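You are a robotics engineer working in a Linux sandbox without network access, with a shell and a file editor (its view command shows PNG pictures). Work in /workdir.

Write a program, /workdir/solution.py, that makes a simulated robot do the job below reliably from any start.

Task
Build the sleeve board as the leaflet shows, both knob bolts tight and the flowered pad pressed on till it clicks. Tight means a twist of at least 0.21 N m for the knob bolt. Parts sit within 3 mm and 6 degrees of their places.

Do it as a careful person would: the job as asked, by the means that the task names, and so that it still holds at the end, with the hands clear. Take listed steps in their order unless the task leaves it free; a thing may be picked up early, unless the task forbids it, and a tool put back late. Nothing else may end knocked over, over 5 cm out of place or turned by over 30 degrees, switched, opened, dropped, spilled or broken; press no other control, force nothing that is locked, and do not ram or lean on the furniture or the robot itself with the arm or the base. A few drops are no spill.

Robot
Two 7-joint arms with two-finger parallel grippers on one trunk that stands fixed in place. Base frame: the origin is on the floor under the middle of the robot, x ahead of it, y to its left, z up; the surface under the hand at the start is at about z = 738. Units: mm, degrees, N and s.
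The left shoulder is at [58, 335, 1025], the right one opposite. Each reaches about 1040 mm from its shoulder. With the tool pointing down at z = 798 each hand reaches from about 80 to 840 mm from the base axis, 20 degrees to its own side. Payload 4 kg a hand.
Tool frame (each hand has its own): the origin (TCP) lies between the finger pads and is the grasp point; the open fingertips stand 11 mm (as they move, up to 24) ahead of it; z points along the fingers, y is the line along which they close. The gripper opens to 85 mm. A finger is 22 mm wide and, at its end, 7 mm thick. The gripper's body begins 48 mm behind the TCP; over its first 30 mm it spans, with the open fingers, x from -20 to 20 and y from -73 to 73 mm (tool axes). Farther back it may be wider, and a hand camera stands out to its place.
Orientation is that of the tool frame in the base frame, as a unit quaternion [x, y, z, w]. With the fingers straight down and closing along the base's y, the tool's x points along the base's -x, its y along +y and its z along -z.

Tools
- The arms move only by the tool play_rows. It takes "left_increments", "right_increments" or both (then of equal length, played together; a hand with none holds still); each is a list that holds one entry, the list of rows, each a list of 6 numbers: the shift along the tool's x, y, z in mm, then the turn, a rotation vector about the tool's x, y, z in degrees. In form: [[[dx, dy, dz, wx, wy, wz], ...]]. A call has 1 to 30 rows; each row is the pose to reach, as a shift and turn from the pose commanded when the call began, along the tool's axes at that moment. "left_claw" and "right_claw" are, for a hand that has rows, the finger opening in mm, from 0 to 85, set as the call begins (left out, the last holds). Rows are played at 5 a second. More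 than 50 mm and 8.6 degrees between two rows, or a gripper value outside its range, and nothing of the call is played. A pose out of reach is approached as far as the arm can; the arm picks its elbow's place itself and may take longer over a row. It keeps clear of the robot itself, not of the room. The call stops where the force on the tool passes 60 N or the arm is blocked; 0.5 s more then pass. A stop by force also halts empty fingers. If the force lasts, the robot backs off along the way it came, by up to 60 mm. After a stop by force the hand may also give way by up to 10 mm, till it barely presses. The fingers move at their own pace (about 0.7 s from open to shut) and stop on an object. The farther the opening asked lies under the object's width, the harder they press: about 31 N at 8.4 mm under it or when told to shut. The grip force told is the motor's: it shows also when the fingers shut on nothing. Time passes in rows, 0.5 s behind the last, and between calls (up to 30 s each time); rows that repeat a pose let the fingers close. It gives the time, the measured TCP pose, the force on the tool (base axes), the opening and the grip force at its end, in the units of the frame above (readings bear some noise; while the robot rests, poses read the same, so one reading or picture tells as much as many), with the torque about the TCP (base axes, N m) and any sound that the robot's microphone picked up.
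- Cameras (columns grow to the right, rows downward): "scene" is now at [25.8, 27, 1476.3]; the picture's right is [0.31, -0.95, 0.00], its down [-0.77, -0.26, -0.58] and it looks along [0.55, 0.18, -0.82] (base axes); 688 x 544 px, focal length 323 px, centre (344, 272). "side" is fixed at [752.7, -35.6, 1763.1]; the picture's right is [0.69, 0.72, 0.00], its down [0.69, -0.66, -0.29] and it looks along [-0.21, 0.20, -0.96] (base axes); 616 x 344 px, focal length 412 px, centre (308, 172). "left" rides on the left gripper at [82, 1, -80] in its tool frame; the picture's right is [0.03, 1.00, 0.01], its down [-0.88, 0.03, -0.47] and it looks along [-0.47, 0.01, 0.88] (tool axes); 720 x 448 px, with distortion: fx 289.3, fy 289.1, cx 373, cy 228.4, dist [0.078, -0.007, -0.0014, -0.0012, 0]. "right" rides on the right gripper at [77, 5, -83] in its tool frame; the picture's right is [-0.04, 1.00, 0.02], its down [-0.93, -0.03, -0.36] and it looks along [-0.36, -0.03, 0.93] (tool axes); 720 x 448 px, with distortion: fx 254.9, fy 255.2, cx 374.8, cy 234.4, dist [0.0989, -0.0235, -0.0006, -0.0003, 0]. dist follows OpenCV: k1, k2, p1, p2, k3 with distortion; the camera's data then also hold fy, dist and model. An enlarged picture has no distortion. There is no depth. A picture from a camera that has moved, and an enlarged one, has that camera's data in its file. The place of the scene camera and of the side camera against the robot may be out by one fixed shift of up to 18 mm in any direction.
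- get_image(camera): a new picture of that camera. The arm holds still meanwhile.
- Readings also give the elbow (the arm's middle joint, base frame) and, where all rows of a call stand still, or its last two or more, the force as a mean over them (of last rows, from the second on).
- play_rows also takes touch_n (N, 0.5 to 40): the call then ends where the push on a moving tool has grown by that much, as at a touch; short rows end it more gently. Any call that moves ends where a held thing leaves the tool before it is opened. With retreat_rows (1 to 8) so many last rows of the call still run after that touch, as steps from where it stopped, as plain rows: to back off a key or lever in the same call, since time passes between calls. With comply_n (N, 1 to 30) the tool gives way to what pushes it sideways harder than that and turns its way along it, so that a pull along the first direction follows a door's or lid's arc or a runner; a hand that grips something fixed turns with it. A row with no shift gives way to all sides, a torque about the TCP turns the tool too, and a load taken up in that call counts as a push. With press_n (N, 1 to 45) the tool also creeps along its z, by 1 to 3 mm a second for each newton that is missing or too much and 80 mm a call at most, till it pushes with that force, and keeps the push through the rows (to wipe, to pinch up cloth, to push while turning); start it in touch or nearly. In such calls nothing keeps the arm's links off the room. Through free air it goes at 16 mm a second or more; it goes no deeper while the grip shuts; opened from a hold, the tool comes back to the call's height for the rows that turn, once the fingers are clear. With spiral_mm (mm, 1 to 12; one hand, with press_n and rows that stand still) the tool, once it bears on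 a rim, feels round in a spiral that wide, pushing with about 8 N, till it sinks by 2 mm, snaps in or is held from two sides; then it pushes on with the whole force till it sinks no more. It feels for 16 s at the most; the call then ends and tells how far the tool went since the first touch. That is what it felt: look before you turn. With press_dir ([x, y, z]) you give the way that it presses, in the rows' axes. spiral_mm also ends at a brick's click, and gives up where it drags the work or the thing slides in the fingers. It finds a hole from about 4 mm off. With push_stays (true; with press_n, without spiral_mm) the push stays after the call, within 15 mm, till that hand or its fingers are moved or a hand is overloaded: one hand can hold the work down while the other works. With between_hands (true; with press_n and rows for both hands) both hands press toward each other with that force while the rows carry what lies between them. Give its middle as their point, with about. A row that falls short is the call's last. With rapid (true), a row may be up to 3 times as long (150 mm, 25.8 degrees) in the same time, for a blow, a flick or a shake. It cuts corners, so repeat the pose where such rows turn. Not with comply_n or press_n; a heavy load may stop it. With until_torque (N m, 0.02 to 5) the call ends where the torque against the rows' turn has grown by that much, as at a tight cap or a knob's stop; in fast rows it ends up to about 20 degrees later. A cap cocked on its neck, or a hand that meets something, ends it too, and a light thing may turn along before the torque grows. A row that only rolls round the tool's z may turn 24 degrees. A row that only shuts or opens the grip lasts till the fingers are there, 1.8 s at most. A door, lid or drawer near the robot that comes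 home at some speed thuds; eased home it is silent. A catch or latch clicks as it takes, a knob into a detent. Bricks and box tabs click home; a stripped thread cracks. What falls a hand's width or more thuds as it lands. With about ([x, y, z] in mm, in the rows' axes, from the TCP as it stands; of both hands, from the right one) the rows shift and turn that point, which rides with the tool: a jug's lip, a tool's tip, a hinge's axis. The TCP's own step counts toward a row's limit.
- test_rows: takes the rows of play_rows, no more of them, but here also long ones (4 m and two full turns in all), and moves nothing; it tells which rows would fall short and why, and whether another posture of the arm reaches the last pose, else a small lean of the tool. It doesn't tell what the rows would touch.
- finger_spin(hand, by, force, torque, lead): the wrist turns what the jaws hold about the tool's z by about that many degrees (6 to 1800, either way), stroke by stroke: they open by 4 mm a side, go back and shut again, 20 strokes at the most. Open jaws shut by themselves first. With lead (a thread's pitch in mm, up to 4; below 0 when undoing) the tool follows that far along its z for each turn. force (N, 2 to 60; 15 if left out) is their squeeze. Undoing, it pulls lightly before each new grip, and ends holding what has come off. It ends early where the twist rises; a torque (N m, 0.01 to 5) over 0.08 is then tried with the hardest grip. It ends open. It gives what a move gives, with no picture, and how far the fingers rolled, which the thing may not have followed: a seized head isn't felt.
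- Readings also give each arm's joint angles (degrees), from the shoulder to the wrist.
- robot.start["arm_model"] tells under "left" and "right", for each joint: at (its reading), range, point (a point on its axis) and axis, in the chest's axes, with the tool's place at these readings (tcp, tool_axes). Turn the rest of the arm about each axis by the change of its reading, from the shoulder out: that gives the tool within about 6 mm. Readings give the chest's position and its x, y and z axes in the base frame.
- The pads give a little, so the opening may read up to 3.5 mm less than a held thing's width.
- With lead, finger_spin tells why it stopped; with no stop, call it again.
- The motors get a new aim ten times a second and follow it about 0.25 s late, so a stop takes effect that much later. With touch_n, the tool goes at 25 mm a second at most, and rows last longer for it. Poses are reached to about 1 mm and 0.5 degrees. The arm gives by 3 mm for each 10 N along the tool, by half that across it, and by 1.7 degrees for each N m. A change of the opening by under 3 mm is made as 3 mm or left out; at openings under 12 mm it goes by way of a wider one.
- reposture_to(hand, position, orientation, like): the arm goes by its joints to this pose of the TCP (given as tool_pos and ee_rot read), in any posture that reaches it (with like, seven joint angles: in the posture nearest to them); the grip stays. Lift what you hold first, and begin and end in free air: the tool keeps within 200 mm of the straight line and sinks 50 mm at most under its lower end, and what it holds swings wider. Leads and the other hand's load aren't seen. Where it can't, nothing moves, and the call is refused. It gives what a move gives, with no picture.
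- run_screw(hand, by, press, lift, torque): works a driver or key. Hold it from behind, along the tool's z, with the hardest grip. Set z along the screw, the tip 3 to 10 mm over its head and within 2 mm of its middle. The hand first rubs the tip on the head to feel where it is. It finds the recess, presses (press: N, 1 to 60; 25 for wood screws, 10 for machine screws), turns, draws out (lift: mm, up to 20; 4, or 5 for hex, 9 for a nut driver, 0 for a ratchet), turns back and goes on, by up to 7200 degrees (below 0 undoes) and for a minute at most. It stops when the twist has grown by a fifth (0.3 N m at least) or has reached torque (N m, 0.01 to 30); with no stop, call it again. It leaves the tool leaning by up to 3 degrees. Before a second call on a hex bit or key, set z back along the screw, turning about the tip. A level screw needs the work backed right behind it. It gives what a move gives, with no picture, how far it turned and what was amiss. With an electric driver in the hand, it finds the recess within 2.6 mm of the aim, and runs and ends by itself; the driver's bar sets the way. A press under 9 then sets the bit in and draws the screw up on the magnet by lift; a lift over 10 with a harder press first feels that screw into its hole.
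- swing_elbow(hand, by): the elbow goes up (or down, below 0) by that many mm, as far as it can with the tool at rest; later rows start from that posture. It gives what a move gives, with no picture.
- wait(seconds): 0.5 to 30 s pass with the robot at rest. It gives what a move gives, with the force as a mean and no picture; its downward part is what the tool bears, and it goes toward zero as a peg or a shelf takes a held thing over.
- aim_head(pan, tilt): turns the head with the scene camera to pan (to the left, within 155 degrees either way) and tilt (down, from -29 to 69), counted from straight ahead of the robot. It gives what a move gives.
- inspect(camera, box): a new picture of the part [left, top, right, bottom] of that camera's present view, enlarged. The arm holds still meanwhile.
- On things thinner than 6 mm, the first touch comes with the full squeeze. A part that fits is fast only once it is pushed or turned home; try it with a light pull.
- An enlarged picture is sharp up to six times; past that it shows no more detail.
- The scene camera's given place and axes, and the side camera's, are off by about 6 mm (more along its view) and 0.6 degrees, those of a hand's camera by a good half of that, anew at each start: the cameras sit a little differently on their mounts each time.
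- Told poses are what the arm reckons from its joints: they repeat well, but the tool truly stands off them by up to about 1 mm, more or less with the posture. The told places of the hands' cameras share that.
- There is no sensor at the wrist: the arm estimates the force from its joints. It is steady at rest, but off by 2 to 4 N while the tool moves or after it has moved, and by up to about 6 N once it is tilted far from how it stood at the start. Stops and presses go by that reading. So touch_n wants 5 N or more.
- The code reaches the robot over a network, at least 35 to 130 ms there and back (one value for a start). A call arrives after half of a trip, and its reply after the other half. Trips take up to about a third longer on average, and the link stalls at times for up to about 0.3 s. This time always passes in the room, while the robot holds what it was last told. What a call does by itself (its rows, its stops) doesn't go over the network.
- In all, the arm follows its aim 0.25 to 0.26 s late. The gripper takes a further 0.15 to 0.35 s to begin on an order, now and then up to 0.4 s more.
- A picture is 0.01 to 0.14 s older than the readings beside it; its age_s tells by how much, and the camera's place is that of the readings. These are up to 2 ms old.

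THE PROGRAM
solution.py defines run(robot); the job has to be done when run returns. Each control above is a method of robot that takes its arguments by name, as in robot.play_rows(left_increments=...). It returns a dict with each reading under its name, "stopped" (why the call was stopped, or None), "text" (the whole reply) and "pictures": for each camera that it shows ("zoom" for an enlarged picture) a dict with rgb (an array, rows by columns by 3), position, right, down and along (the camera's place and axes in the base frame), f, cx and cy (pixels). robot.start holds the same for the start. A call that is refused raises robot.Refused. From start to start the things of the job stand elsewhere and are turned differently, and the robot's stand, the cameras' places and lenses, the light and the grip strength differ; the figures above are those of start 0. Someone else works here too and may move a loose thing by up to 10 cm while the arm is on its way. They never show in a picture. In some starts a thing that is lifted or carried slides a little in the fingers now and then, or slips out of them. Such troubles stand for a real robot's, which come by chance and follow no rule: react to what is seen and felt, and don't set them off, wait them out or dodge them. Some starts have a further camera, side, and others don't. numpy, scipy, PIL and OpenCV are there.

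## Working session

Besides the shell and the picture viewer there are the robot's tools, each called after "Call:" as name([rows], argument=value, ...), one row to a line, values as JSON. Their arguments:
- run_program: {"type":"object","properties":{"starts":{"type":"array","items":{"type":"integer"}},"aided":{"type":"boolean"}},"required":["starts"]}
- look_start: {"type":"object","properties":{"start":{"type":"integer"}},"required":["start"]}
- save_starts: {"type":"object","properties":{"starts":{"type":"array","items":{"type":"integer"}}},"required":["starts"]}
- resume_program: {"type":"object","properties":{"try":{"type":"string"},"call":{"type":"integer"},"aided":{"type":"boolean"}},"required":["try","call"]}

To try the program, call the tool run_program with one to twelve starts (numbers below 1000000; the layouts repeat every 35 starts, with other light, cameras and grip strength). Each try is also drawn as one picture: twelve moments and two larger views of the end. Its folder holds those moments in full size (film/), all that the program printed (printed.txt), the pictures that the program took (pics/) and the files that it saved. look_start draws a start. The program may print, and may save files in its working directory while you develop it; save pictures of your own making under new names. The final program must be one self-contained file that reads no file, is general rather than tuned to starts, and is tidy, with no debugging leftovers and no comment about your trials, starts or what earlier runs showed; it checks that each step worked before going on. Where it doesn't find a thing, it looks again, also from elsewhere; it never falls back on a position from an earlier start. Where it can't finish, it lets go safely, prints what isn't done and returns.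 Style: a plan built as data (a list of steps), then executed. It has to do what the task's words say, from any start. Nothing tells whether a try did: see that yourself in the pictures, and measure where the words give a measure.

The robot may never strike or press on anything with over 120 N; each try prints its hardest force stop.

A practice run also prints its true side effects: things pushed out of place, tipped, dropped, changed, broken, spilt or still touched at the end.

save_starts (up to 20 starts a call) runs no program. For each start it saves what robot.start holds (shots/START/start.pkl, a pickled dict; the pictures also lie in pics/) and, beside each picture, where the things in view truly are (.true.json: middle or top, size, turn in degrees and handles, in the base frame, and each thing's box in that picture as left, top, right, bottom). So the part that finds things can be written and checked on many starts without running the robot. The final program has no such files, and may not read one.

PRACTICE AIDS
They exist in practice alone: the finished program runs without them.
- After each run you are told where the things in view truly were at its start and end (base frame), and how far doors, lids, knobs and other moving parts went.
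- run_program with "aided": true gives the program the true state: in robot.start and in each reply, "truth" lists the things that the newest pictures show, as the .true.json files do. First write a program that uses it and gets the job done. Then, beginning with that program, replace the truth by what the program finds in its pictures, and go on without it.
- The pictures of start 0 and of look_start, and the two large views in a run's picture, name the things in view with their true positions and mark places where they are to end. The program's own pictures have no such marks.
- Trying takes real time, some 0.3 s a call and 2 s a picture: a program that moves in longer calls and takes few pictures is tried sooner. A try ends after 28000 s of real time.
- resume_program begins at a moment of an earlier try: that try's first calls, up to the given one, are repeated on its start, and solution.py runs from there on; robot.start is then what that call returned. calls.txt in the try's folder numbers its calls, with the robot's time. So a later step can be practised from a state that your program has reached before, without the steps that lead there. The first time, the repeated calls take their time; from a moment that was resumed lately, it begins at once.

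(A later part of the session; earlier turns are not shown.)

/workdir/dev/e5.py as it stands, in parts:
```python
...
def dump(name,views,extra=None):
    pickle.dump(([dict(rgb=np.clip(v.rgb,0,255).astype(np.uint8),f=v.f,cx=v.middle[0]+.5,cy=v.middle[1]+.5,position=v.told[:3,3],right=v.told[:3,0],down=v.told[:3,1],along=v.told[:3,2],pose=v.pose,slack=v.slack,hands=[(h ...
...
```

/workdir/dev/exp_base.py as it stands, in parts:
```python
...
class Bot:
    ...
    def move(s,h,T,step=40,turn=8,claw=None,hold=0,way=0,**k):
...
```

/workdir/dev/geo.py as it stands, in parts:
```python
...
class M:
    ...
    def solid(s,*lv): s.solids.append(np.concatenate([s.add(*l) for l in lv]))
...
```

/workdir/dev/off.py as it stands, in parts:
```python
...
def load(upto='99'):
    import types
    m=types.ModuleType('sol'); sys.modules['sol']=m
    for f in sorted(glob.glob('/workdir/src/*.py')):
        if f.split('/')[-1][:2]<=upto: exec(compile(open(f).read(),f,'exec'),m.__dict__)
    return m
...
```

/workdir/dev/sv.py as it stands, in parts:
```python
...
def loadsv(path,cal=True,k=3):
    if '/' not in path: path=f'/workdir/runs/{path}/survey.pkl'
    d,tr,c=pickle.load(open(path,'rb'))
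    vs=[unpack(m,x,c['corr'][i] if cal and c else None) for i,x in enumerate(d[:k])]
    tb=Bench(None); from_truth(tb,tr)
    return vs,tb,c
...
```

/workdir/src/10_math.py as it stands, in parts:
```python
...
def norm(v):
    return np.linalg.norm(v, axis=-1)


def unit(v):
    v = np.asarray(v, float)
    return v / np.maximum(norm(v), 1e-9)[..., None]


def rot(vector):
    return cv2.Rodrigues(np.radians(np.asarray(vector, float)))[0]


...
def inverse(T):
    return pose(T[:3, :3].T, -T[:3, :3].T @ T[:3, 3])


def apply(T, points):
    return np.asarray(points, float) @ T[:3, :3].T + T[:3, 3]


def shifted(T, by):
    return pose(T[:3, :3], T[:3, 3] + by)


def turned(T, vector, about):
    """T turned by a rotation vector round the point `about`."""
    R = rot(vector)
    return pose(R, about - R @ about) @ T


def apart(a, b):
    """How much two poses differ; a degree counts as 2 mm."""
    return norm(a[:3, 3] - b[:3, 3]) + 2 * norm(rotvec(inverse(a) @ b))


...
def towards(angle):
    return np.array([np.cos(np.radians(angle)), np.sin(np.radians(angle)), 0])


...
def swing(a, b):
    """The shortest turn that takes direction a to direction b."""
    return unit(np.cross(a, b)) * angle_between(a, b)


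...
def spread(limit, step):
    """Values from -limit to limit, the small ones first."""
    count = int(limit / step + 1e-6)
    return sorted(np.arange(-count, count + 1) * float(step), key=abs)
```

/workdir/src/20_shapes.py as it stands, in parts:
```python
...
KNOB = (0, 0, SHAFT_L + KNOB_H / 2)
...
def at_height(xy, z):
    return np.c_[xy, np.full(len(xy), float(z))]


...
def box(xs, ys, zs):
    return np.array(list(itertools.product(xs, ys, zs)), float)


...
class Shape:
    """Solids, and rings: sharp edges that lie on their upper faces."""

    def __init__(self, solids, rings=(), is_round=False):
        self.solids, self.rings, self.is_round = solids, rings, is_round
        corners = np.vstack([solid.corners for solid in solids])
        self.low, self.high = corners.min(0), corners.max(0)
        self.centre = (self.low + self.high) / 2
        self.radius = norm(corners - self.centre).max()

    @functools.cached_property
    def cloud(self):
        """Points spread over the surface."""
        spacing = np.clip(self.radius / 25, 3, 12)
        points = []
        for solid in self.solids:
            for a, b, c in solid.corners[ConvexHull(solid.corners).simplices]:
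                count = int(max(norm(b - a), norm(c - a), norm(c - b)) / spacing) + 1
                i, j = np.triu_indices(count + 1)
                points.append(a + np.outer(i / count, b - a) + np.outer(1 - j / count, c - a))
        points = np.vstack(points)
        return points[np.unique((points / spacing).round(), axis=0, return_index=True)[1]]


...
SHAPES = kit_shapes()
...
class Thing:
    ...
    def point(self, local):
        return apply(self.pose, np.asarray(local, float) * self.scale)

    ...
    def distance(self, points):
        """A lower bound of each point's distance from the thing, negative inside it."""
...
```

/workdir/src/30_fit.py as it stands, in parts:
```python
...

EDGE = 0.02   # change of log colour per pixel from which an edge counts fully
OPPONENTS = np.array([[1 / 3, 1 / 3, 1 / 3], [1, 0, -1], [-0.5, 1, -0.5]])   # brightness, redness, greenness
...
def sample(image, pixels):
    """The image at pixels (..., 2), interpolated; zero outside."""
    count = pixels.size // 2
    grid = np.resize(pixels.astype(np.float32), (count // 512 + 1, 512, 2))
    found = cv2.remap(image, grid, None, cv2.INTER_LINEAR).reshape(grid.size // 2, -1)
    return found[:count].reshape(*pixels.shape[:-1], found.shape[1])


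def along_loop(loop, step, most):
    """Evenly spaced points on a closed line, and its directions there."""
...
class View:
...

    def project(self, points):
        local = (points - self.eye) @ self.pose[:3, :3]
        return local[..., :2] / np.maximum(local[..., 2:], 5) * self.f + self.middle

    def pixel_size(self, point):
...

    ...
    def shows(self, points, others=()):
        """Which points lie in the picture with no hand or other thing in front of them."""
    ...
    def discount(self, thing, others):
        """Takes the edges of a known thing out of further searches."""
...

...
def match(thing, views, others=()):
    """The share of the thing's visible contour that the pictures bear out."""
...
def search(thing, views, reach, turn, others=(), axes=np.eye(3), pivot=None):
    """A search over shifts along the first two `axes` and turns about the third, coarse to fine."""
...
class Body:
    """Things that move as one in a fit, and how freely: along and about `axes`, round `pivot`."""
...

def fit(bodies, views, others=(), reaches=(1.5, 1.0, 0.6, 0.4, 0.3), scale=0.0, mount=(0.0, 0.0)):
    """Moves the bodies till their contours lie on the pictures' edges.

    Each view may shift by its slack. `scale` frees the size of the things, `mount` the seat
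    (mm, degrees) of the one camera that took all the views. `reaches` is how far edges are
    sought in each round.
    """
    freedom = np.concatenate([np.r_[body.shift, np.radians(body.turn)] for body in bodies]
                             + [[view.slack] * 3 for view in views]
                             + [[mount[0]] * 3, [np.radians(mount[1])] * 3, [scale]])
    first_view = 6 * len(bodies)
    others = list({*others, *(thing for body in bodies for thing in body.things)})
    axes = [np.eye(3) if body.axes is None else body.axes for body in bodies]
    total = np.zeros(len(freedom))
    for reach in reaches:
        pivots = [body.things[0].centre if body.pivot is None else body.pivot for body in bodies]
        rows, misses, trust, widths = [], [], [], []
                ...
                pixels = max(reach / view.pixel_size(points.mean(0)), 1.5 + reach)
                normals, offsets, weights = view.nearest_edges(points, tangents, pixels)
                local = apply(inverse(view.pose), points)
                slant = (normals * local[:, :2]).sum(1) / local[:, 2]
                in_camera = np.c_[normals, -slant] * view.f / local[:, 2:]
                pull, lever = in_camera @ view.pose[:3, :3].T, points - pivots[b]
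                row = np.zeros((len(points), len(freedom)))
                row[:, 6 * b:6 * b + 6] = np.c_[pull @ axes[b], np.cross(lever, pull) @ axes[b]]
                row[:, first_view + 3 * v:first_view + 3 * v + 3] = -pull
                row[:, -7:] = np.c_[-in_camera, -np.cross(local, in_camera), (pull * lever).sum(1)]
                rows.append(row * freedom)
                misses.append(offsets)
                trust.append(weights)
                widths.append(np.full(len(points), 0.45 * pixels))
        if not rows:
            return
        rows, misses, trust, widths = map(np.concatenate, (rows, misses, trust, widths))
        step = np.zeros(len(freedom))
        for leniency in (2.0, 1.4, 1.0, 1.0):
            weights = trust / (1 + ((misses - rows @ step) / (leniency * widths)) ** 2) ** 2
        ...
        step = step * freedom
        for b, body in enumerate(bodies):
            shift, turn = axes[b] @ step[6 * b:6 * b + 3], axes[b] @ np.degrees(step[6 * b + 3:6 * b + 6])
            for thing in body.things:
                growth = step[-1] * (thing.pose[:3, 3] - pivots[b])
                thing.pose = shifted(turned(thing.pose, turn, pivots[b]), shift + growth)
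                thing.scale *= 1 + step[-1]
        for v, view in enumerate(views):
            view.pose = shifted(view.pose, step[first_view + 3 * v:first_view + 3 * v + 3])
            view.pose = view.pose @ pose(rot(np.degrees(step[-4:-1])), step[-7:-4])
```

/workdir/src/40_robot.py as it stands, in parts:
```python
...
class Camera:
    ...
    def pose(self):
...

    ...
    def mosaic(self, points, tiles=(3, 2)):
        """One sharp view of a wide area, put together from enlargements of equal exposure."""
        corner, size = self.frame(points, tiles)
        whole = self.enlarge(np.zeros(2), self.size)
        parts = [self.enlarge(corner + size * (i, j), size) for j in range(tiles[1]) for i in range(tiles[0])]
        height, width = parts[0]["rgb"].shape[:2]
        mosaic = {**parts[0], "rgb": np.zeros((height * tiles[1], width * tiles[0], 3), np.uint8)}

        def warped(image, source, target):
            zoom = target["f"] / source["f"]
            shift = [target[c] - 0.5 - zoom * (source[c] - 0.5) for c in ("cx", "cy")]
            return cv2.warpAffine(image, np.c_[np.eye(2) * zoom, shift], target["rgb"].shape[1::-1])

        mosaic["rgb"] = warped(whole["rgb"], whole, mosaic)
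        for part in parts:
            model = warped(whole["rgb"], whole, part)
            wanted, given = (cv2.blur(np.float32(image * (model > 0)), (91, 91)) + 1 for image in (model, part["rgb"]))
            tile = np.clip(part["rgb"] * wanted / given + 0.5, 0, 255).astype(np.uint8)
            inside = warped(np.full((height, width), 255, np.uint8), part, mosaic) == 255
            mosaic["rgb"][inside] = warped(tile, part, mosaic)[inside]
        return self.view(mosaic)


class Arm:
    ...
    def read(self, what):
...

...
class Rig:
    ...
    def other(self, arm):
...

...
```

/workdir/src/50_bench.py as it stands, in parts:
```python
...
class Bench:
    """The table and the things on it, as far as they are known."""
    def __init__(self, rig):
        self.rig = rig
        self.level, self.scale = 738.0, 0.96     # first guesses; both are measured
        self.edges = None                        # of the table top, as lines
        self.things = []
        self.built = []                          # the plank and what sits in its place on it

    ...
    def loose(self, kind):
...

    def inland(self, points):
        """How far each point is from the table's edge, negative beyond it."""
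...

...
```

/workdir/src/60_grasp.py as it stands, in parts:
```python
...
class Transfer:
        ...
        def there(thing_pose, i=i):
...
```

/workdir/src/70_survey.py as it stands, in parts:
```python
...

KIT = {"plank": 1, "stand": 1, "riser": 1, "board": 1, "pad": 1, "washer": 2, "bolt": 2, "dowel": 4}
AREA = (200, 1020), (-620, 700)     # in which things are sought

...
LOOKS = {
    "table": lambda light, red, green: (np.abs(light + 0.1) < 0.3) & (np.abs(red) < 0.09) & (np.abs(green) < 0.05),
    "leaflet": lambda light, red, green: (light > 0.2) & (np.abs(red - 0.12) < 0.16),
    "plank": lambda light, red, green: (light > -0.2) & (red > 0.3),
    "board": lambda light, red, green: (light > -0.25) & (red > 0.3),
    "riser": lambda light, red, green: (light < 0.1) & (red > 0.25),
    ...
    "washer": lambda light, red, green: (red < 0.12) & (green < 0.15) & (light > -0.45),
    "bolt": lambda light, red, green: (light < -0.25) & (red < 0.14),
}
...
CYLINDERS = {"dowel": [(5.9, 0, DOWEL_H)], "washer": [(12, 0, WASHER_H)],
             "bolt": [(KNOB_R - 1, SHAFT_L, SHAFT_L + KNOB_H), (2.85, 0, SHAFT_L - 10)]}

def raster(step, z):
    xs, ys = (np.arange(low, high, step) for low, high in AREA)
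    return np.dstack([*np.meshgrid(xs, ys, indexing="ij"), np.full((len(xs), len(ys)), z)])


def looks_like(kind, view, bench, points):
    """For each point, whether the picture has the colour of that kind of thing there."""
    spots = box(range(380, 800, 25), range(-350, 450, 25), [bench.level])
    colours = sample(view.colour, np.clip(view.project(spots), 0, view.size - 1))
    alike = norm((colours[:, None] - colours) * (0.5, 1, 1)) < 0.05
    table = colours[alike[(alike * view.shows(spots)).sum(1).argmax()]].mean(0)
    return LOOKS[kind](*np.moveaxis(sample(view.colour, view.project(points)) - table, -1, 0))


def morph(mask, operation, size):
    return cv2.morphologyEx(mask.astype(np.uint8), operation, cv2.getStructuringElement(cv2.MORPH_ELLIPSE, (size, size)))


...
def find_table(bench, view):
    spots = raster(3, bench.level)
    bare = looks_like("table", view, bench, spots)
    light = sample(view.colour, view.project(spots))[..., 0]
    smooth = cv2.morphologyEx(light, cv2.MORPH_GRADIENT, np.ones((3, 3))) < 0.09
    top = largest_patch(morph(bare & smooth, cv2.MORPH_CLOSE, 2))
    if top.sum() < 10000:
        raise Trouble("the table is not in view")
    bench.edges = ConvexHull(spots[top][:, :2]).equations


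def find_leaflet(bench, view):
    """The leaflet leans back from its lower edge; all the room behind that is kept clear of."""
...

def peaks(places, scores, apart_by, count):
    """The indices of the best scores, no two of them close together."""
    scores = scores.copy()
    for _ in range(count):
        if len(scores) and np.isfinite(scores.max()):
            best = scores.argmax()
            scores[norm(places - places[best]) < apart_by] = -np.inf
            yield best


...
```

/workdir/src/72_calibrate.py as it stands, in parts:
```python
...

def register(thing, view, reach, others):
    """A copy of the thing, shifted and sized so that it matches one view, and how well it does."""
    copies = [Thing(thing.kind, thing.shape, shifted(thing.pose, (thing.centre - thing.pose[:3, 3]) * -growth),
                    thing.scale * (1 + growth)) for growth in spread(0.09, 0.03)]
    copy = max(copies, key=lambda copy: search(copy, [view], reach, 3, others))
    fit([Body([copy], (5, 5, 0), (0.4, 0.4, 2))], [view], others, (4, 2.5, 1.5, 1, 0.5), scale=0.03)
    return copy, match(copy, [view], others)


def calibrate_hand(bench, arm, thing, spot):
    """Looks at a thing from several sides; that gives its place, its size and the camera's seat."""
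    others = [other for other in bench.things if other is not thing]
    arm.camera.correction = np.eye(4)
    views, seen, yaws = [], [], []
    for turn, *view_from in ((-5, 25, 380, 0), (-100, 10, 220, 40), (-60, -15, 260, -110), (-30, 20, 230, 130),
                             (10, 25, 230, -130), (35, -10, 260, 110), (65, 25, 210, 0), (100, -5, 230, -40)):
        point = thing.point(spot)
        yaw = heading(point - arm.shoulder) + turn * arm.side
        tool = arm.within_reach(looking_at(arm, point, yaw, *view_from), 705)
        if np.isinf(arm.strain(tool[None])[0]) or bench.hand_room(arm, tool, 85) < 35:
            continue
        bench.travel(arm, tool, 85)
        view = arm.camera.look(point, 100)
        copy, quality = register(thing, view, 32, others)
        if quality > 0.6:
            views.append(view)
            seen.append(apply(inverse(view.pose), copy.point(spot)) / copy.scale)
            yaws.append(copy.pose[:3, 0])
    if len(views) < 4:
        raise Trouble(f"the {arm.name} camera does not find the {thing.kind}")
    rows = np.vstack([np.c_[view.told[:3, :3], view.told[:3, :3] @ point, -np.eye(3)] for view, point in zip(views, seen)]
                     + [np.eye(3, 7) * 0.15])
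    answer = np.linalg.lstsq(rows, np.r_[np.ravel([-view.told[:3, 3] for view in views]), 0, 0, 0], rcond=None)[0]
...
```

View /tmp/m.png

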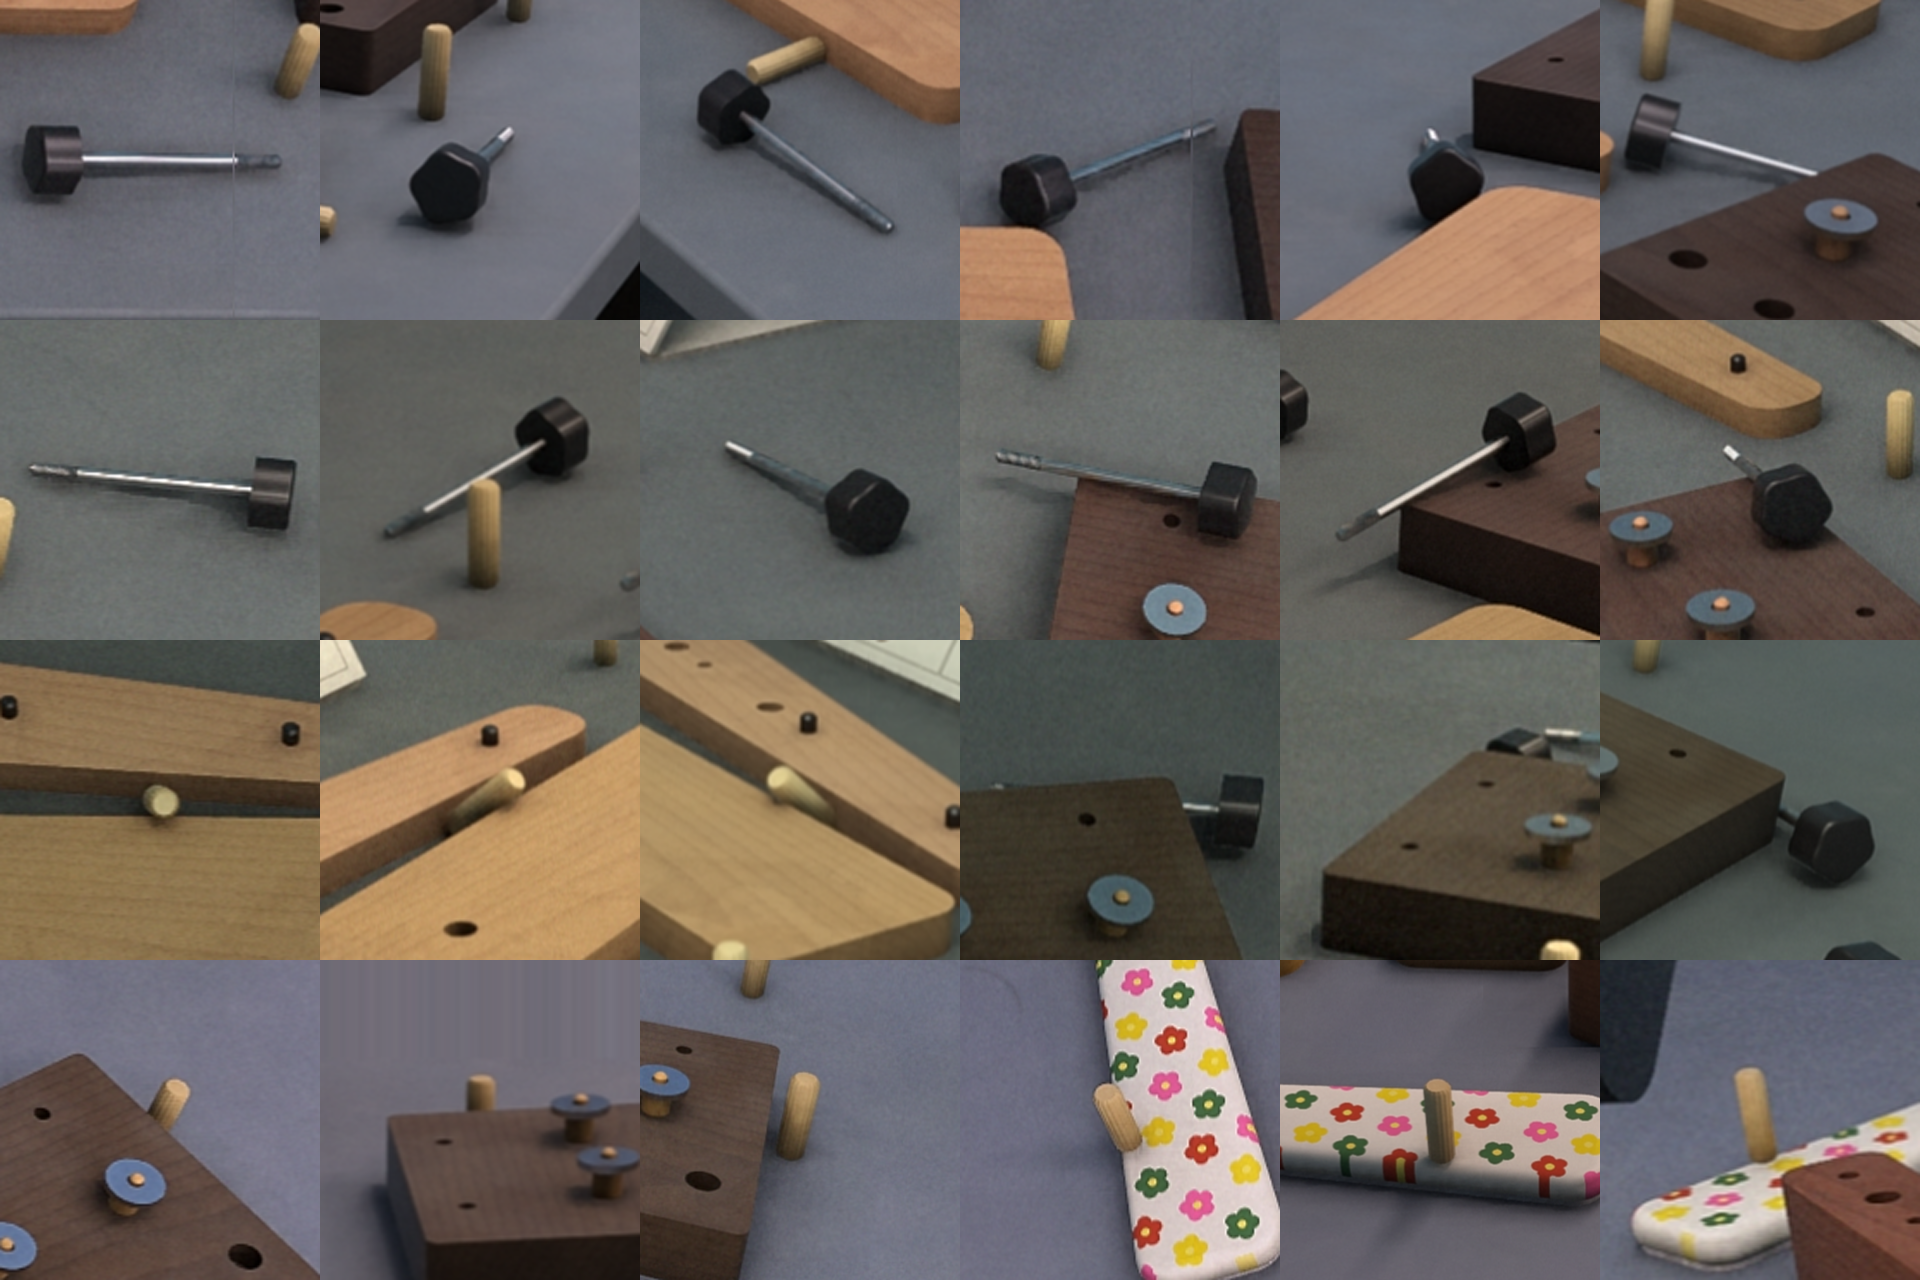

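```bash
cd /workdir && python3 - <<'E'
s=open('src/40_robot.py').read()
s=s.replace("inside = warped(np.full((height, width), 255, np.uint8), part, mosaic) == 255","inside = warped(np.pad(np.full((height - 2, width - 2), 255, np.uint8), 1), part, mosaic) == 255")
open('src/40_robot.py','w').write(s)
s=open('src/70_survey.py').read()
s=s[:s.index("def peaks(")]+'''def take_peak(places, scores, radius):
    """The index of the best score; the scores round that place are struck out."""
    best = scores.argmax()
    scores[norm(places - places[best]) < radius] = -1
    return best


def flat_guesses(bench, kind, view):
    """Poses in which the upper outline of a large part lies on edges round its colour."""
    shape = SHAPES[kind]
    corners = shape.solids[0].corners
    top = corners[:, 2].max() * (0.6 if kind == "pad" else 1)
    rim = at_height(corners[ConvexHull(corners[:, :2]).vertices, :2] - shape.centre[:2], 0) * bench.scale
    spots = raster(5, bench.level + top * bench.scale)
    coloured = morph(looks_like(kind, view, spots), cv2.MORPH_CLOSE, 7)
    spots = spots[cv2.distanceTransform(coloured, cv2.DIST_L2, 3) * 5 > 0.55 * rim[:, 1].max()]
    spots = spots[(bench.inland(spots) > 0) & view.shows(spots - Z * top / 2, bench.things)]
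    points, tangents = along_loop(rim, 10, 44)
    turns = np.array([rot(Z * yaw).T for yaw in range(0, 360, 3)])
    scores = np.zeros((len(spots), len(turns)))
    for first in range(0, len(spots), 40):
        some = slice(first, first + 40)
        scores[some] = view.agreement(spots[some, None, None] + points @ turns, tangents @ turns,
                                      3.5 / view.pixel_size(spots[first])).mean(-1)
    best_scores = scores.max(1)
    for _ in range(min(3, len(spots))):
        i = take_peak(spots, best_scores, 30)
        origin = pose(turns[scores[i].argmax()].T, spots[i]) @ pose(p=-np.r_[shape.centre[:2], top] * bench.scale)
        yield [turned(origin, Z * yaw, spots[i]) for yaw in range(0, 360, 90 if kind == "stand" else 180)]


def find_flat(bench, kind, views, unsized=False):
    """A large part that lies on the table, or None."""
    best, best_quality = None, 0.6
    for poses in itertools.chain.from_iterable(flat_guesses(bench, kind, view) for view in views):
        for guess in poses:
            thing = Thing(kind, SHAPES[kind], guess, bench.scale)
            if unsized:
                thing = register(thing, views[0], 12, bench.things)
            else:
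                search(thing, views, 8, 3, bench.things)
                fit([Body([thing], (5, 5, 0.3), (0.3, 0.3, 2))], views, bench.things, (3, 2, 1, 0.5))
            quality = match(thing, views, bench.things)
            if quality > best_quality:
                best, best_quality = thing, quality
        if best_quality > 0.78:
            break
    return best


def relief(bench):
    """A function that gives the height of the table, or of the large part on it, under points."""
    corner = np.array(AREA)[:, 0]
    tops = np.zeros(np.ptp(AREA, axis=1)[::-1], np.float32)
    solids = [thing.point(solid.corners) for thing in bench.things if thing.kind in LARGE for solid in thing.shape.solids]
    for corners in sorted(solids, key=lambda corners: corners[:, 2].max()):
        footprint = cv2.convexHull((corners[:, :2] - corner).round().astype(np.int32))
        cv2.fillConvexPoly(tops, footprint, corners[:, 2].max() - bench.level)
    return lambda points: bench.level + sample(tops, points[..., :2] - corner)[..., 0]


class RodSearch:
    """Seeks round parts of one kind, resting in any way on the table or on a large part.

    A guess is the centre of the part's first cylinder and the direction of its axis.
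    """

    def __init__(self, bench, kind, views):
        self.bench, self.kind, self.views = bench, kind, views
        self.middle = np.mean(CYLINDERS[kind][0][1:]) * bench.scale
        self.cylinders = np.array(CYLINDERS[kind]) * bench.scale - (0, self.middle, self.middle)
        self.radius = self.cylinders[0, 0]
        outline = []
        for r, start, end in self.cylinders:
            outline += [((0, y, z), Z) for y in (-r, r) for z in np.linspace(start, end, int((end - start) / 9) + 3)[1:-1]]
            outline += [(r * towards(angle) + Z * (end if abs(angle) < 90 else start), towards(angle + 90))
                        for angle in (-50, -17, 17, 50, 130, 163, 197, 230) if r > 4]
        self.points, self.tangents = np.array(outline).transpose(1, 0, 2)

    def coloured(self, view, centres):
        """The share of the picture round each centre that has the part's colour."""
        probes = 0.5 * self.radius * unit(box((-1, 1), (-1, 1), [0])) @ view.pose[:3, :3].T
        return looks_like(self.kind, view, centres[:, None] + probes).mean(1)

    def scores(self, centres, axes, tolerance, others):
        """From 0 to 1 for each guess: how well its visible outline lies on edges round the right colour."""
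        total, count = np.zeros((2, len(centres)))
        for view in self.views:
            sight = unit(centres - view.eye)
            across = unit(np.cross(axes, sight))
            frames = np.stack([np.cross(axes, across) * np.sign((axes * sight).sum(1))[:, None], across, axes], axis=1)
            points = centres[:, None] + self.points @ frames
            shown = central = view.shows(centres, others)[:, None] * np.ones(len(self.points))
            if len(centres) < 500:
                shown = view.shows(points.reshape(-1, 3) + 1.5 * Z, others).reshape(shown.shape)
            agreement = view.agreement(points, self.tangents @ frames, tolerance / view.pixel_size(centres.mean(0)))
            total += (shown * (agreement - 0.3 * central * (1 - self.coloured(view, centres))[:, None])).mean(1)
            count += shown.mean(1)
        return total / np.hypot(count, 0.8)

    def guesses(self):
        step, tilts, turn = ATTITUDES[self.kind]
        directions = [rot(Z * yaw) @ rot(Y * tilt) @ Z for tilt in tilts for yaw in range(0, 360, turn if tilt else 360)]
        ground = relief(self.bench)
        spots = raster(step, 0).reshape(-1, 3)
        spots = spots[self.bench.inland(spots) > 0]
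        spots[:, 2] = ground(spots) + (1 if self.kind == "washer" else 14)
        votes, count = np.zeros((2, len(spots)))
        for view in self.views:
            size = int(2.6 * self.radius / view.pixel_size(spots.mean(0))) + 8
            busy = sample(cv2.blur(np.float32(norm(view.directions) > 0.4), (size, size)), view.project(spots))[:, 0]
            shown = view.shows(spots, self.bench.things)
            votes += shown * np.tanh(busy / 0.1) * self.coloured(view, spots)
            count += shown
        votes /= np.hypot(count, 0.8)
        spots = spots[np.argsort(-votes)[:min(160000 // len(directions), (votes > 0.25).sum() + 1)]]
        centres, axes = np.repeat(spots, len(directions), axis=0), np.tile(directions, (len(spots), 1))
        down = unit(axes * axes[:, 2:] - Z)
        underside = (z * axes + r * down for r, start, end in self.cylinders
                     for z in np.linspace(start, end, int((end - start) / 8) + 2))
        centres[:, 2] = np.max([ground(centres + offset) - offset[:, 2] for offset in underside], axis=0)
        return centres, axes, 0.6 * step

    def refine(self, centre, axis, others, reaches=(2.5, 1.8, 1.2, 0.8)):
        """The part that fits best near a guess, and its score."""
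        chance = np.random.default_rng(0)
        for reach in reaches:
            moves = chance.normal(0, reach, (2, 300, 3)) * np.linspace(0, 1.3, 300)[:, None]
            tries = centre + moves[0], unit(axis + moves[1] / np.sqrt(20 * np.abs(self.cylinders).max()))
            scores = self.scores(*tries, 0.6 * reach, others)
            centre, axis = (values[scores.argmax()] for values in tries)
        placed = pose(rot(swing(Z, axis)), centre - axis * self.middle)
        return Thing(self.kind, SHAPES[self.kind], placed, self.bench.scale), scores.max()

    def __iter__(self):
        """Yields the parts found, the surest first; each is to be put among the bench's things."""
        centres, axes, tolerance = self.guesses()
        things = self.bench.things
        scores = np.concatenate([self.scores(centres[i:i + 4000], axes[i:i + 4000], tolerance, things)
                                 for i in range(0, len(centres), 4000)])
        peaks = {take_peak(centres, scores, 0.7 * self.radius) for _ in range(200)}
        centres, axes = centres[list(peaks)], axes[list(peaks)]
        while True:
            scores, found = self.scores(centres, axes, tolerance, things), []
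            while len(found) < 8 and all(score < 0.7 for _, score in found):
                i = take_peak(centres, scores, self.radius)
                found.append(self.refine(centres[i], axes[i], things))
            thing, score = max(found, key=lambda entry: entry[1])
            thing.score = score
            if score < 0.3:
                return
            yield thing
'''
s=s.replace('''KIT = {"plank": 1, "stand": 1, "riser": 1, "board": 1, "pad": 1, "washer": 2, "bolt": 2, "dowel": 4}
''','''LARGE = ("board", "plank", "riser", "stand", "pad")
KIT = {**dict.fromkeys(LARGE, 1), "washer": 2, "dowel": 4, "bolt": 2}
''')
s=s.replace('''

def raster(''','''
# How they are sought: the step between places, the tilts of the axis, the step between its headings.
ATTITUDES = {"dowel": (3, (0, 45, 68, 90), 24), "washer": (2.5, [0], 360), "bolt": (4, range(58, 123, 8), 5)}


def raster(''')
old=s[s.index("def looks_like("):s.index("def morph(")]
s=s.replace(old,'''def looks_like(kind, view, points):
    """For each point, whether the picture has the colour of that kind of thing there."""
    return LOOKS[kind](*np.moveaxis(sample(view.colour, view.project(points)) - view.table_colour, -1, 0))


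''').replace("view, bench, spots","view, spots").replace("(light < -0.25) & (red < 0.14)","(light < -0.3) & (red < 0.14)")
open('src/70_survey.py','w').write(s)
s=open('src/30_fit.py').read()
s=s.replace('''    def project(self, points):''','''    @functools.cached_property
    def table_colour(self):
        """The most common colour in the space before the robot."""
        spots = box(range(380, 800, 25), range(-350, 450, 25), [TABLE_GUESS])
        colours = sample(self.colour, np.clip(self.project(spots), 0, self.size - 1))
        alike = norm((colours[:, None] - colours) * (0.5, 1, 1)) < 0.05
        return colours[alike[(alike * self.shows(spots)).sum(1).argmax()]].mean(0)

    def project(self, points):''').replace("EDGE = 0.02 ","TABLE_GUESS = 738.0   # its height, before it is measured\nEDGE = 0.02 ")
s+='''

def register(thing, view, reach, others):
    """A copy of the thing, shifted and sized so that it matches one view."""
    copies = [Thing(thing.kind, thing.shape, shifted(thing.pose, (thing.pose[:3, 3] - thing.centre) * growth * (1, 1, 0)),
                    thing.scale * (1 + growth)) for growth in spread(0.09, 0.03)]
    copy = max(copies, key=lambda copy: search(copy, [view], reach, 3, others))
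    fit([Body([copy], (5, 5, 0), (0.4, 0.4, 2))], [view], others, (4, 2.5, 1.5, 1, 0.5), scale=0.03)
    return copy
'''
open('src/30_fit.py','w').write(s)
s=open('src/72_calibrate.py').read()
old=s[s.index("def register("):s.index("def calibrate_hand(")]
s=s.replace(old,'').replace("copy, quality = register(thing, view, 32, others)\n        if quality > 0.6:","copy = register(thing, view, 32, others)\n        if match(copy, [view], others) > 0.6:")
open('src/72_calibrate.py','w').write(s)
s=open('src/50_bench.py').read()
s=s.replace("738.0, 0.96 ","TABLE_GUESS, 0.96 ")
open('src/50_bench.py','w').write(s)
E
cat > /tmp/t5.py <<'E'
import sys; sys.path.insert(0,'/workdir/dev'); from sv import *
for n in (sys.argv[1:] or ALL):
    vs,tb,c=loadsv(n)
    if not c: continue
    b=Bench(None); b.level,b.scale=c['level'],c['scale']; find_table(b,vs[0]); t0=time.time(); out=[]
    def add(t):
        b.things.append(t)
        for v in vs: v.discount(t,b.things)
    for k in LARGE:
        t=find_flat(b,k,vs); add(t); out.append('%.2f[%.0f]'%(m.DQ if 0 else 0,apart(t.pose,[x for x in tb.things if x.kind==k][0].pose)))
    print(n,*out,'%.1fs'%(time.time()-t0))
    for k in('washer','dowel','bolt'):
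        t0=time.time(); out=[]
        for i,t in enumerate(itertools.islice(RodSearch(b,k,vs),KIT[k]+1)):
            tr=min(tb.loose(k),key=lambda x:norm(x.centre-t.centre)); d=norm(tr.centre-t.centre)
            out.append('%.2f'%(t.score)+('[%.0f t%.0f:%.0f]'%(d,t.tilt,tr.tilt) if d<15 else str(t.centre.round()) if t.score>.45 else ''))
            if i<KIT[k]: add(t)
        print('  ',k,'%.1fs'%(time.time()-t0),*out)
E
python3 /tmp/t5.py | cut -c1-220
```

```text
020_start3 0.00[4] 0.00[2] 0.00[3] 0.00[3] 0.00[6] 7.5s
   washer 2.8s 0.77[5 t4:0] 0.77[5 t5:0] 0.39
   dowel 6.7s 0.76[4 t1:0] 0.74[4 t2:0] 0.83[5 t3:0] 0.81[4 t93:90] 0.48[1008.   29.  772.]
   bolt 10.4s 0.58[3 t82:82] 0.34 0.32
020_start4 0.00[3] 0.00[1] 0.00[4] 0.00[3] 0.00[5] 8.4s
   washer 3.2s 0.85[4 t3:0] 0.78[4 t3:0] 0.64[ 547. -122.  770.]
   dowel 6.5s 0.83[3 t0:0] 0.84[4 t2:0] 0.84[3 t2:0] 0.86[3 t1:0] 0.50[1003.  336.  762.]
   bolt 9.1s 0.61[2 t86:82] 0.52[4 t79:78] 0.42Traceback (most recent call last):
  File "/tmp/t5.py", line 10, in <module>
    t=find_flat(b,k,vs); add(t); out.append('%.2f[%.0f]'%(m.DQ if 0 else 0,apart(t.pose,[x for x in tb.things if x.kind==k][0].pose)))
                         ~~~^^^
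  File "/tmp/t5.py", line 8, in add
    for v in vs: v.discount(t,b.things)
                 ~~~~~~~~~~^^^^^^^^^^^^
  File "/workdir/src/30_fit.py", line 117, in discount
    for pixel in self.project(self.contour(thing, others, 1.5, 900)[0]).round().astype(int):
                              ~~~~~~~~~~~~^^^^^^^^^^^^^^^^^^^^^^^^^
  File "/workdir/src/30_fit.py", line 88, in contour
    loops = [thing.point(ring) for ring in thing.shape.rings]
                                           ^^^^^^^^^^^
AttributeError: 'NoneType' object has no attribute 'shape'
```

```bash
cd /workdir && python3 - <<'E'
s=open('src/30_fit.py').read()
s=s.replace('''def fit(bodies, views, others=(), reaches=(1.5, 1.0, 0.6, 0.4, 0.3), scale=0.0, mount=(0.0, 0.0)):''','''def fit(bodies, views, others=(), reaches=(1.5, 1.0, 0.6, 0.4, 0.3), scale=0.0, mount=(0.0, 0.0), slack=1.0):''')
s=s.replace('''    Each view may shift by its slack. `scale` frees''','''    Each view may move by `slack` times its own. `scale` frees''')
s=s.replace("[[view.slack] * 3 for view in views]","[slack * view.slack * np.repeat((1, 0.001), 3) for view in views]")
s=s.replace("row[:, first_view + 3 * v:first_view + 3 * v + 3] = -pull\n                row[:, -7:] = np.c_[-in_camera, -np.cross(local, in_camera), (pull * lever).sum(1)]\n","row[:, -7:] = np.c_[-in_camera, -np.cross(local, in_camera), (pull * lever).sum(1)]\n                row[:, first_view + 6 * v:first_view + 6 * v + 6] = row[:, -7:-1]\n")
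s=s.replace('''            view.pose = shifted(view.pose, step[first_view + 3 * v:first_view + 3 * v + 3])
            view.pose = view.pose @ pose(rot(np.degrees(step[-4:-1])), step[-7:-4])
''','''            move = step[first_view + 6 * v:first_view + 6 * v + 6] + step[-7:-1]
            view.pose = view.pose @ pose(rot(np.degrees(move[3:])), move[:3])
''').replace("(4, 2.5, 1.5, 1, 0.5), scale=0.03)","(4, 2.5, 1.5, 1, 0.5), scale=0.03, slack=0)")
open('src/30_fit.py','w').write(s)
s=open('src/70_survey.py').read()
s=s.replace("(3, 2, 1, 0.5))\n            quality","(3, 2, 1, 0.5), slack=0)\n            quality")
open('src/70_survey.py','w').write(s)
E
cat > /tmp/t7.py <<'E'
import sys; sys.path.insert(0,'/workdir/dev'); from sv import *
for n in (sys.argv[1:] or ALL):
    vs,tb,c=loadsv(n)
    if not c: continue
    b=Bench(None); b.level,b.scale=c['level'],c['scale']; find_table(b,vs[0]); t0=time.time(); out=[]
    for k in LARGE:
        t=find_flat(b,k,vs[:1]); b.things.append(t); out.append('%.2f[%.1f]'%(match(t,vs[:1],b.things),apart(t.pose,[x for x in tb.things if x.kind==k][0].pose)))
    P0=[v.pose for v in vs]
    fit([Body([t],(3,3,.1),(.1,.1,2)) for t in b.things],vs,b.things,(4,3,2,1,.5))
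    print(n,*out,'|',*['%.2f[%.1f]'%(match(t,vs,b.things),apart(t.pose,[x for x in tb.things if x.kind==t.kind][0].pose)) for t in b.things],*[(apply(v.pose@inverse(p),b.things[1].centre)-b.things[1].centre).round(1) for v,p in zip(vs,P0)])
    pickle.dump(([(t.kind,t.pose) for t in b.things],[v.pose for v in vs]),open(f'/tmp/big_{n}.pkl','wb'))
E
python3 /tmp/t7.py | cut -c1-220
```

```text
020_start3 0.99[3.2] 0.89[2.9] 0.99[2.1] 0.82[1.6] 0.83[6.3] | 0.99[5.1] 0.93[3.9] 0.96[4.2] 0.83[2.8] 0.88[5.0] [0.7 0.1 1.5] [0.1 2.1 1.2] [ 0.4 -1.5  0.7]
020_start4 1.00[3.0] 0.89[2.2] 1.00[3.6] 0.86[1.5] 0.93[4.6] | 0.99[3.1] 0.91[2.2] 0.98[4.1] 0.77[2.4] 0.80[4.6] [ 0.3 -0.1  1.3] [0.  2.  0.8] [ 0.3 -1.7  0.3]
020_start5 1.00[1.8] 0.90[1.5] 0.97[2.9] 0.79[3.0] 0.69[1.6] | 0.99[3.8] 0.92[3.1] 0.94[4.4] 0.82[3.7] 0.70[3.9] [0.9 0.  1.2] [-0.7  2.9  1.7] [-1.1 -2.4 -0.1]
020_start7 1.00[2.1] 0.99[2.0] 1.00[3.0] 0.91[2.3] 0.99[2.3] | 0.98[2.2] 0.93[2.5] 0.94[2.6] 0.81[2.2] 0.81[2.7] [0.2 0.2 0.7] [ 0.6  2.  -0.8] [ 1.8 -0.7 -1.5]
020_start17 0.98[3.0] 0.89[2.5] 1.00[2.5] 0.82[2.8] 0.87[1.2] | 0.97[3.7] 0.92[3.6] 0.97[3.6] 0.81[3.6] 0.87[1.8] [ 0.6 -0.1  1.2] [1.2 2.9 2.2] [-1.  -2.6  0.8]
020_start18 1.00[1.9] 0.90[2.7] 0.99[2.8] 0.83[2.3] 0.93[5.2] | 0.99[3.3] 0.93[3.9] 0.97[3.0] 0.71[2.6] 0.78[3.5] [0.1 0.1 2. ] [0.8 2.6 1.9] [ 0.6 -3.2 -1.1]
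020_start22 1.00[2.5] 0.94[1.2] 0.98[1.7] 0.90[1.3] 0.93[2.3] | 1.00[2.8] 0.97[1.9] 1.00[2.3] 0.80[1.5] 0.87[2.8] [0.1 0.1 1. ] [0.2 1.  0.2] [ 0.7 -1.9 -0. ]
020_start26 1.00[1.5] 0.95[2.2] 0.99[1.7] 0.90[1.8] 0.80[1.8] | 0.95[2.2] 0.88[2.4] 0.92[2.0] 0.74[1.8] 0.66[1.6] [0.4 0.1 0.7] [0.1 2.8 2.4] [ 1.5 -3.1 -0.7]
020_start28 1.00[1.3] 0.87[2.4] 0.99[3.1] 0.85[1.3] 0.81[3.7] | 1.00[2.1] 0.91[1.4] 0.96[3.3] 0.85[2.8] 0.78[3.8] [0.1 0.1 1.5] [0.6 2.2 2.6] [ 0.8 -2.9  0.5]
020_start34 1.00[1.3] 0.89[2.3] 0.99[2.0] 0.91[1.2] 0.96[2.8] | 1.00[1.1] 0.94[2.7] 0.98[2.3] 0.84[1.5] 0.90[1.2] [-0.2  0.2  0.8] [1.1 1.  0.3] [-0.5 -1.7  1.4]
```

```bash
cd /workdir && python3 - <<'E'
s=open('src/70_survey.py').read()
s=s.replace('''        return Thing(self.kind, SHAPES[self.kind], placed, self.bench.scale), scores.max()
''','''        thing = Thing(self.kind, SHAPES[self.kind], placed, self.bench.scale)
        core = centre + np.outer(np.linspace(*self.cylinders[-1, 1:], 7)[1:-1], axis)
        overlap = min([0, *(other.distance(np.vstack([centre, core])).min() for other in others)])
        return thing, scores.max() + 0.1 * min(overlap + 1, 0)
''')
open('src/70_survey.py','w').write(s)
E
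cat > /tmp/t5.py <<'E'
import sys; sys.path.insert(0,'/workdir/dev'); from sv import *
kinds=sys.argv[1].split(',')
for n in (sys.argv[2:] or ALL):
    vs,tb,c=loadsv(n)
    if not c: continue
    b=Bench(None); b.level,b.scale=c['level'],c['scale']; find_table(b,vs[0]); t0=time.time(); out=[]
    th,ps=pickle.load(open(f'/tmp/big_{n}.pkl','rb'))
    for v,p in zip(vs,ps): v.pose=p
    b.things=[Thing(k,SHAPES[k],p,b.scale) for k,p in th]
    def add(t):
        for v in vs: v.discount(t,b.things)
    for t in b.things: add(t)
    b.things.append(find_leaflet(b,vs[0]))
    print(n)
    for k in kinds:
        t0=time.time(); out=[]; rs=RodSearch(b,k,vs)
        for i,t in enumerate(itertools.islice(rs,KIT[k]+1)):
            tr=min(tb.loose(k),key=lambda x:norm(x.centre-t.centre)); d=norm(tr.centre-t.centre)
            out.append('%.2f'%(t.score)+('[%.0f t%.0f:%.0f]'%(d,t.tilt,tr.tilt) if d<15 else str(t.centre.round()) if t.score>.45 else ''))
            if i<KIT[k]: b.things.append(t); add(t)
        print('  ',k,'%.1fs'%(time.time()-t0),*out)
E
python3 /tmp/t5.py washer,dowel,bolt | cut -c1-220
```

```text
020_start3
   washer 2.8s 0.85[3 t3:0] 0.90[2 t1:0] 0.38
   dowel 7.1s 0.87[3 t2:0] 0.82[2 t2:0] 0.79[1 t1:0] 0.75[3 t89:90] 0.47[657. 209. 755.]
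   bolt 11.4s 0.61[2 t81:82] 0.36
020_start4
   washer 3.0s 0.88[3 t2:0] 0.79[2 t1:0] 0.62[14 t7:0]
   dowel 6.7s 0.89[1 t2:0] 0.88[2 t1:0] 0.86[2 t3:0] 0.86[2 t1:0] 0.35
   bolt 12.1s 0.64[3 t81:82] 0.52[2 t80:78]
020_start5
   washer 3.0s 0.91[3 t1:0] 0.79[4 t3:0] 0.45
   dowel 10.4s 0.81[3 t3:0] 0.82[3 t2:0] 0.67[2 t2:0] 0.67[1 t2:0] 0.39
   bolt 6.9s 0.73[2 t84:82] 0.70[2 t83:82] 0.30
020_start7
   washer 3.1s 0.91[2 t4:0] 0.92[2 t1:0] 0.62[12 t7:0]
   dowel 7.1s 0.90[1 t2:0] 0.89[1 t1:0] 0.88[1 t1:0] 0.74[1 t2:0] 0.41
   bolt 12.3s 0.68[1 t82:82] 0.65[1 t83:82] 0.42
020_start17
   washer 3.0s 0.90[2 t1:0] 0.76[3 t4:0] 0.47[852. 221. 744.]
   dowel 9.3s 0.87[2 t1:0] 0.82[2 t2:0] 0.70[2 t2:0] 0.37 0.34[3 t47:47]
   bolt 9.6s 0.80[4 t83:82] 0.51[3 t80:82] 0.32
020_start18
   washer 2.9s 0.91[2 t3:0] 0.80[2 t1:0] 0.66[15 t7:0]
   dowel 7.1s 0.88[2 t1:0] 0.90[1 t1:0] 0.83[2 t1:0] 0.82[1 t2:0] 0.38
   bolt 10.4s 0.69[5 t80:82] 0.58[2 t63:63]
020_start22
   washer 3.1s 0.89[2 t3:0] 0.76[2 t5:0] 0.45
   dowel 10.3s 0.82[2 t3:0] 0.83[1 t1:0] 0.68[1 t2:0] 0.53[2 t2:0] 0.30
   bolt 9.0s 0.70[1 t80:82] 0.63[2 t81:82] 0.45[897. 429. 765.]
020_start26
   washer 3.3s 0.93[2 t1:0] 0.79[2 t1:0] 0.42
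   dowel 8.7s 0.89[2 t1:0] 0.89[3 t1:0] 0.87[2 t2:0] 0.65[1 t2:0] 0.32
   bolt 10.6s 0.73[1 t93:93] 0.66[5 t82:82] 0.39
020_start28
   washer 3.1s 0.87[3 t3:0] 0.77[3 t6:0] 0.41
   dowel 7.3s 0.91[2 t2:0] 0.91[2 t2:0] 0.77[ 711. -358.  755.] 0.73[2 t3:0] 0.53[ 692. -584.  753.]
   bolt 10.9s 0.76[3 t81:82] 0.67[4 t81:82] 0.47[852. 350. 743.]
020_start34
   washer 3.3s 0.91[2 t6:0] 0.86[2 t2:0] 0.58[ 823. -348.  753.]
   dowel 7.9s 0.88[1 t2:0] 0.86[1 t2:0] 0.82[1 t3:0] 0.81[1 t2:0] 0.42
   bolt 13.7s 0.69[2 t82:82] 0.60[2 t80:82] 0.35
```

```bash
cd /workdir && cat > /tmp/t8.py <<'E'
import sys; sys.path.insert(0,'/workdir/dev'); from sv import *
n='020_start3'
vs,tb,c=loadsv(n)
b=Bench(None); b.level,b.scale=c['level'],c['scale']; find_table(b,vs[0])
th,ps=pickle.load(open(f'/tmp/big_{n}.pkl','rb'))
for v,p in zip(vs,ps): v.pose=p
b.things=[Thing(k,SHAPES[k],p,b.scale) for k,p in th]
for t in b.things:
    for v in vs: v.discount(t,b.things)
rs=RodSearch(b,'bolt',vs); C,A,tol=rs.guesses()
sp=np.unique(C[:,:2],axis=0); print(np.unique((sp/25).round()*25,axis=0,return_counts=True))
i=norm(C[:,:2]-(735,-153))<12; s=rs.scores(C[i],A[i],tol,b.things); j=s.argsort()[-3:]; print(s[j],C[i][j],A[i][j])
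t,sc=rs.refine(C[i][j[-1]],A[i][j[-1]],b.things); print(sc,t.centre,t.tilt)
t,sc=rs.refine(np.array([735,-153,765.]),unit((-16,42,6)),b.things); print(sc,t.centre,t.tilt,t.point(KNOB),t.pose[:3,2])
E
python3 /tmp/t8.py | tr -s ' \n' ' '
```

```text
(array([[ 450., 675.], [ 525., -150.], [ 525., -125.], [ 600., 675.], [ 675., 375.], [ 675., 400.], [ 700., 375.], [ 700., 400.], [ 725., 350.], [ 725., 375.], [ 725., 700.], [ 750., 350.], [ 750., 375.], [ 750., 700.], [ 775., 350.], [ 775., 375.], [ 800., 350.], [ 800., 375.], [ 800., 700.], [ 825., 700.], [ 925., 325.], [ 950., 325.], [ 975., 325.], [ 975., 350.], [1000., 350.], [1025., 350.]]), array([ 1, 1, 19, 1, 11, 4, 23, 6, 2, 34, 2, 7, 32, 3, 12, 29, 1, 2, 3, 1, 15, 12, 4, 6, 13, 2])) [] [] [] /workdir/src/70_survey.py:175: RuntimeWarning: Mean of empty slice.
  agreement = view.agreement(points, self.tangents @ frames, tolerance / view.pixel_size(centres.mean(0)))
numpy/_core/_methods.py:136: RuntimeWarning: invalid value encountered in divide
  ret = um.true_divide(
Traceback (most recent call last):
  File "/tmp/t8.py", line 13, in <module>
    t,sc=rs.refine(C[i][j[-1]],A[i][j[-1]],b.things); print(sc,t.centre,t.tilt)
                        ~^^^^
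IndexError: index -1 is out of bounds for axis 0 with size 0
```

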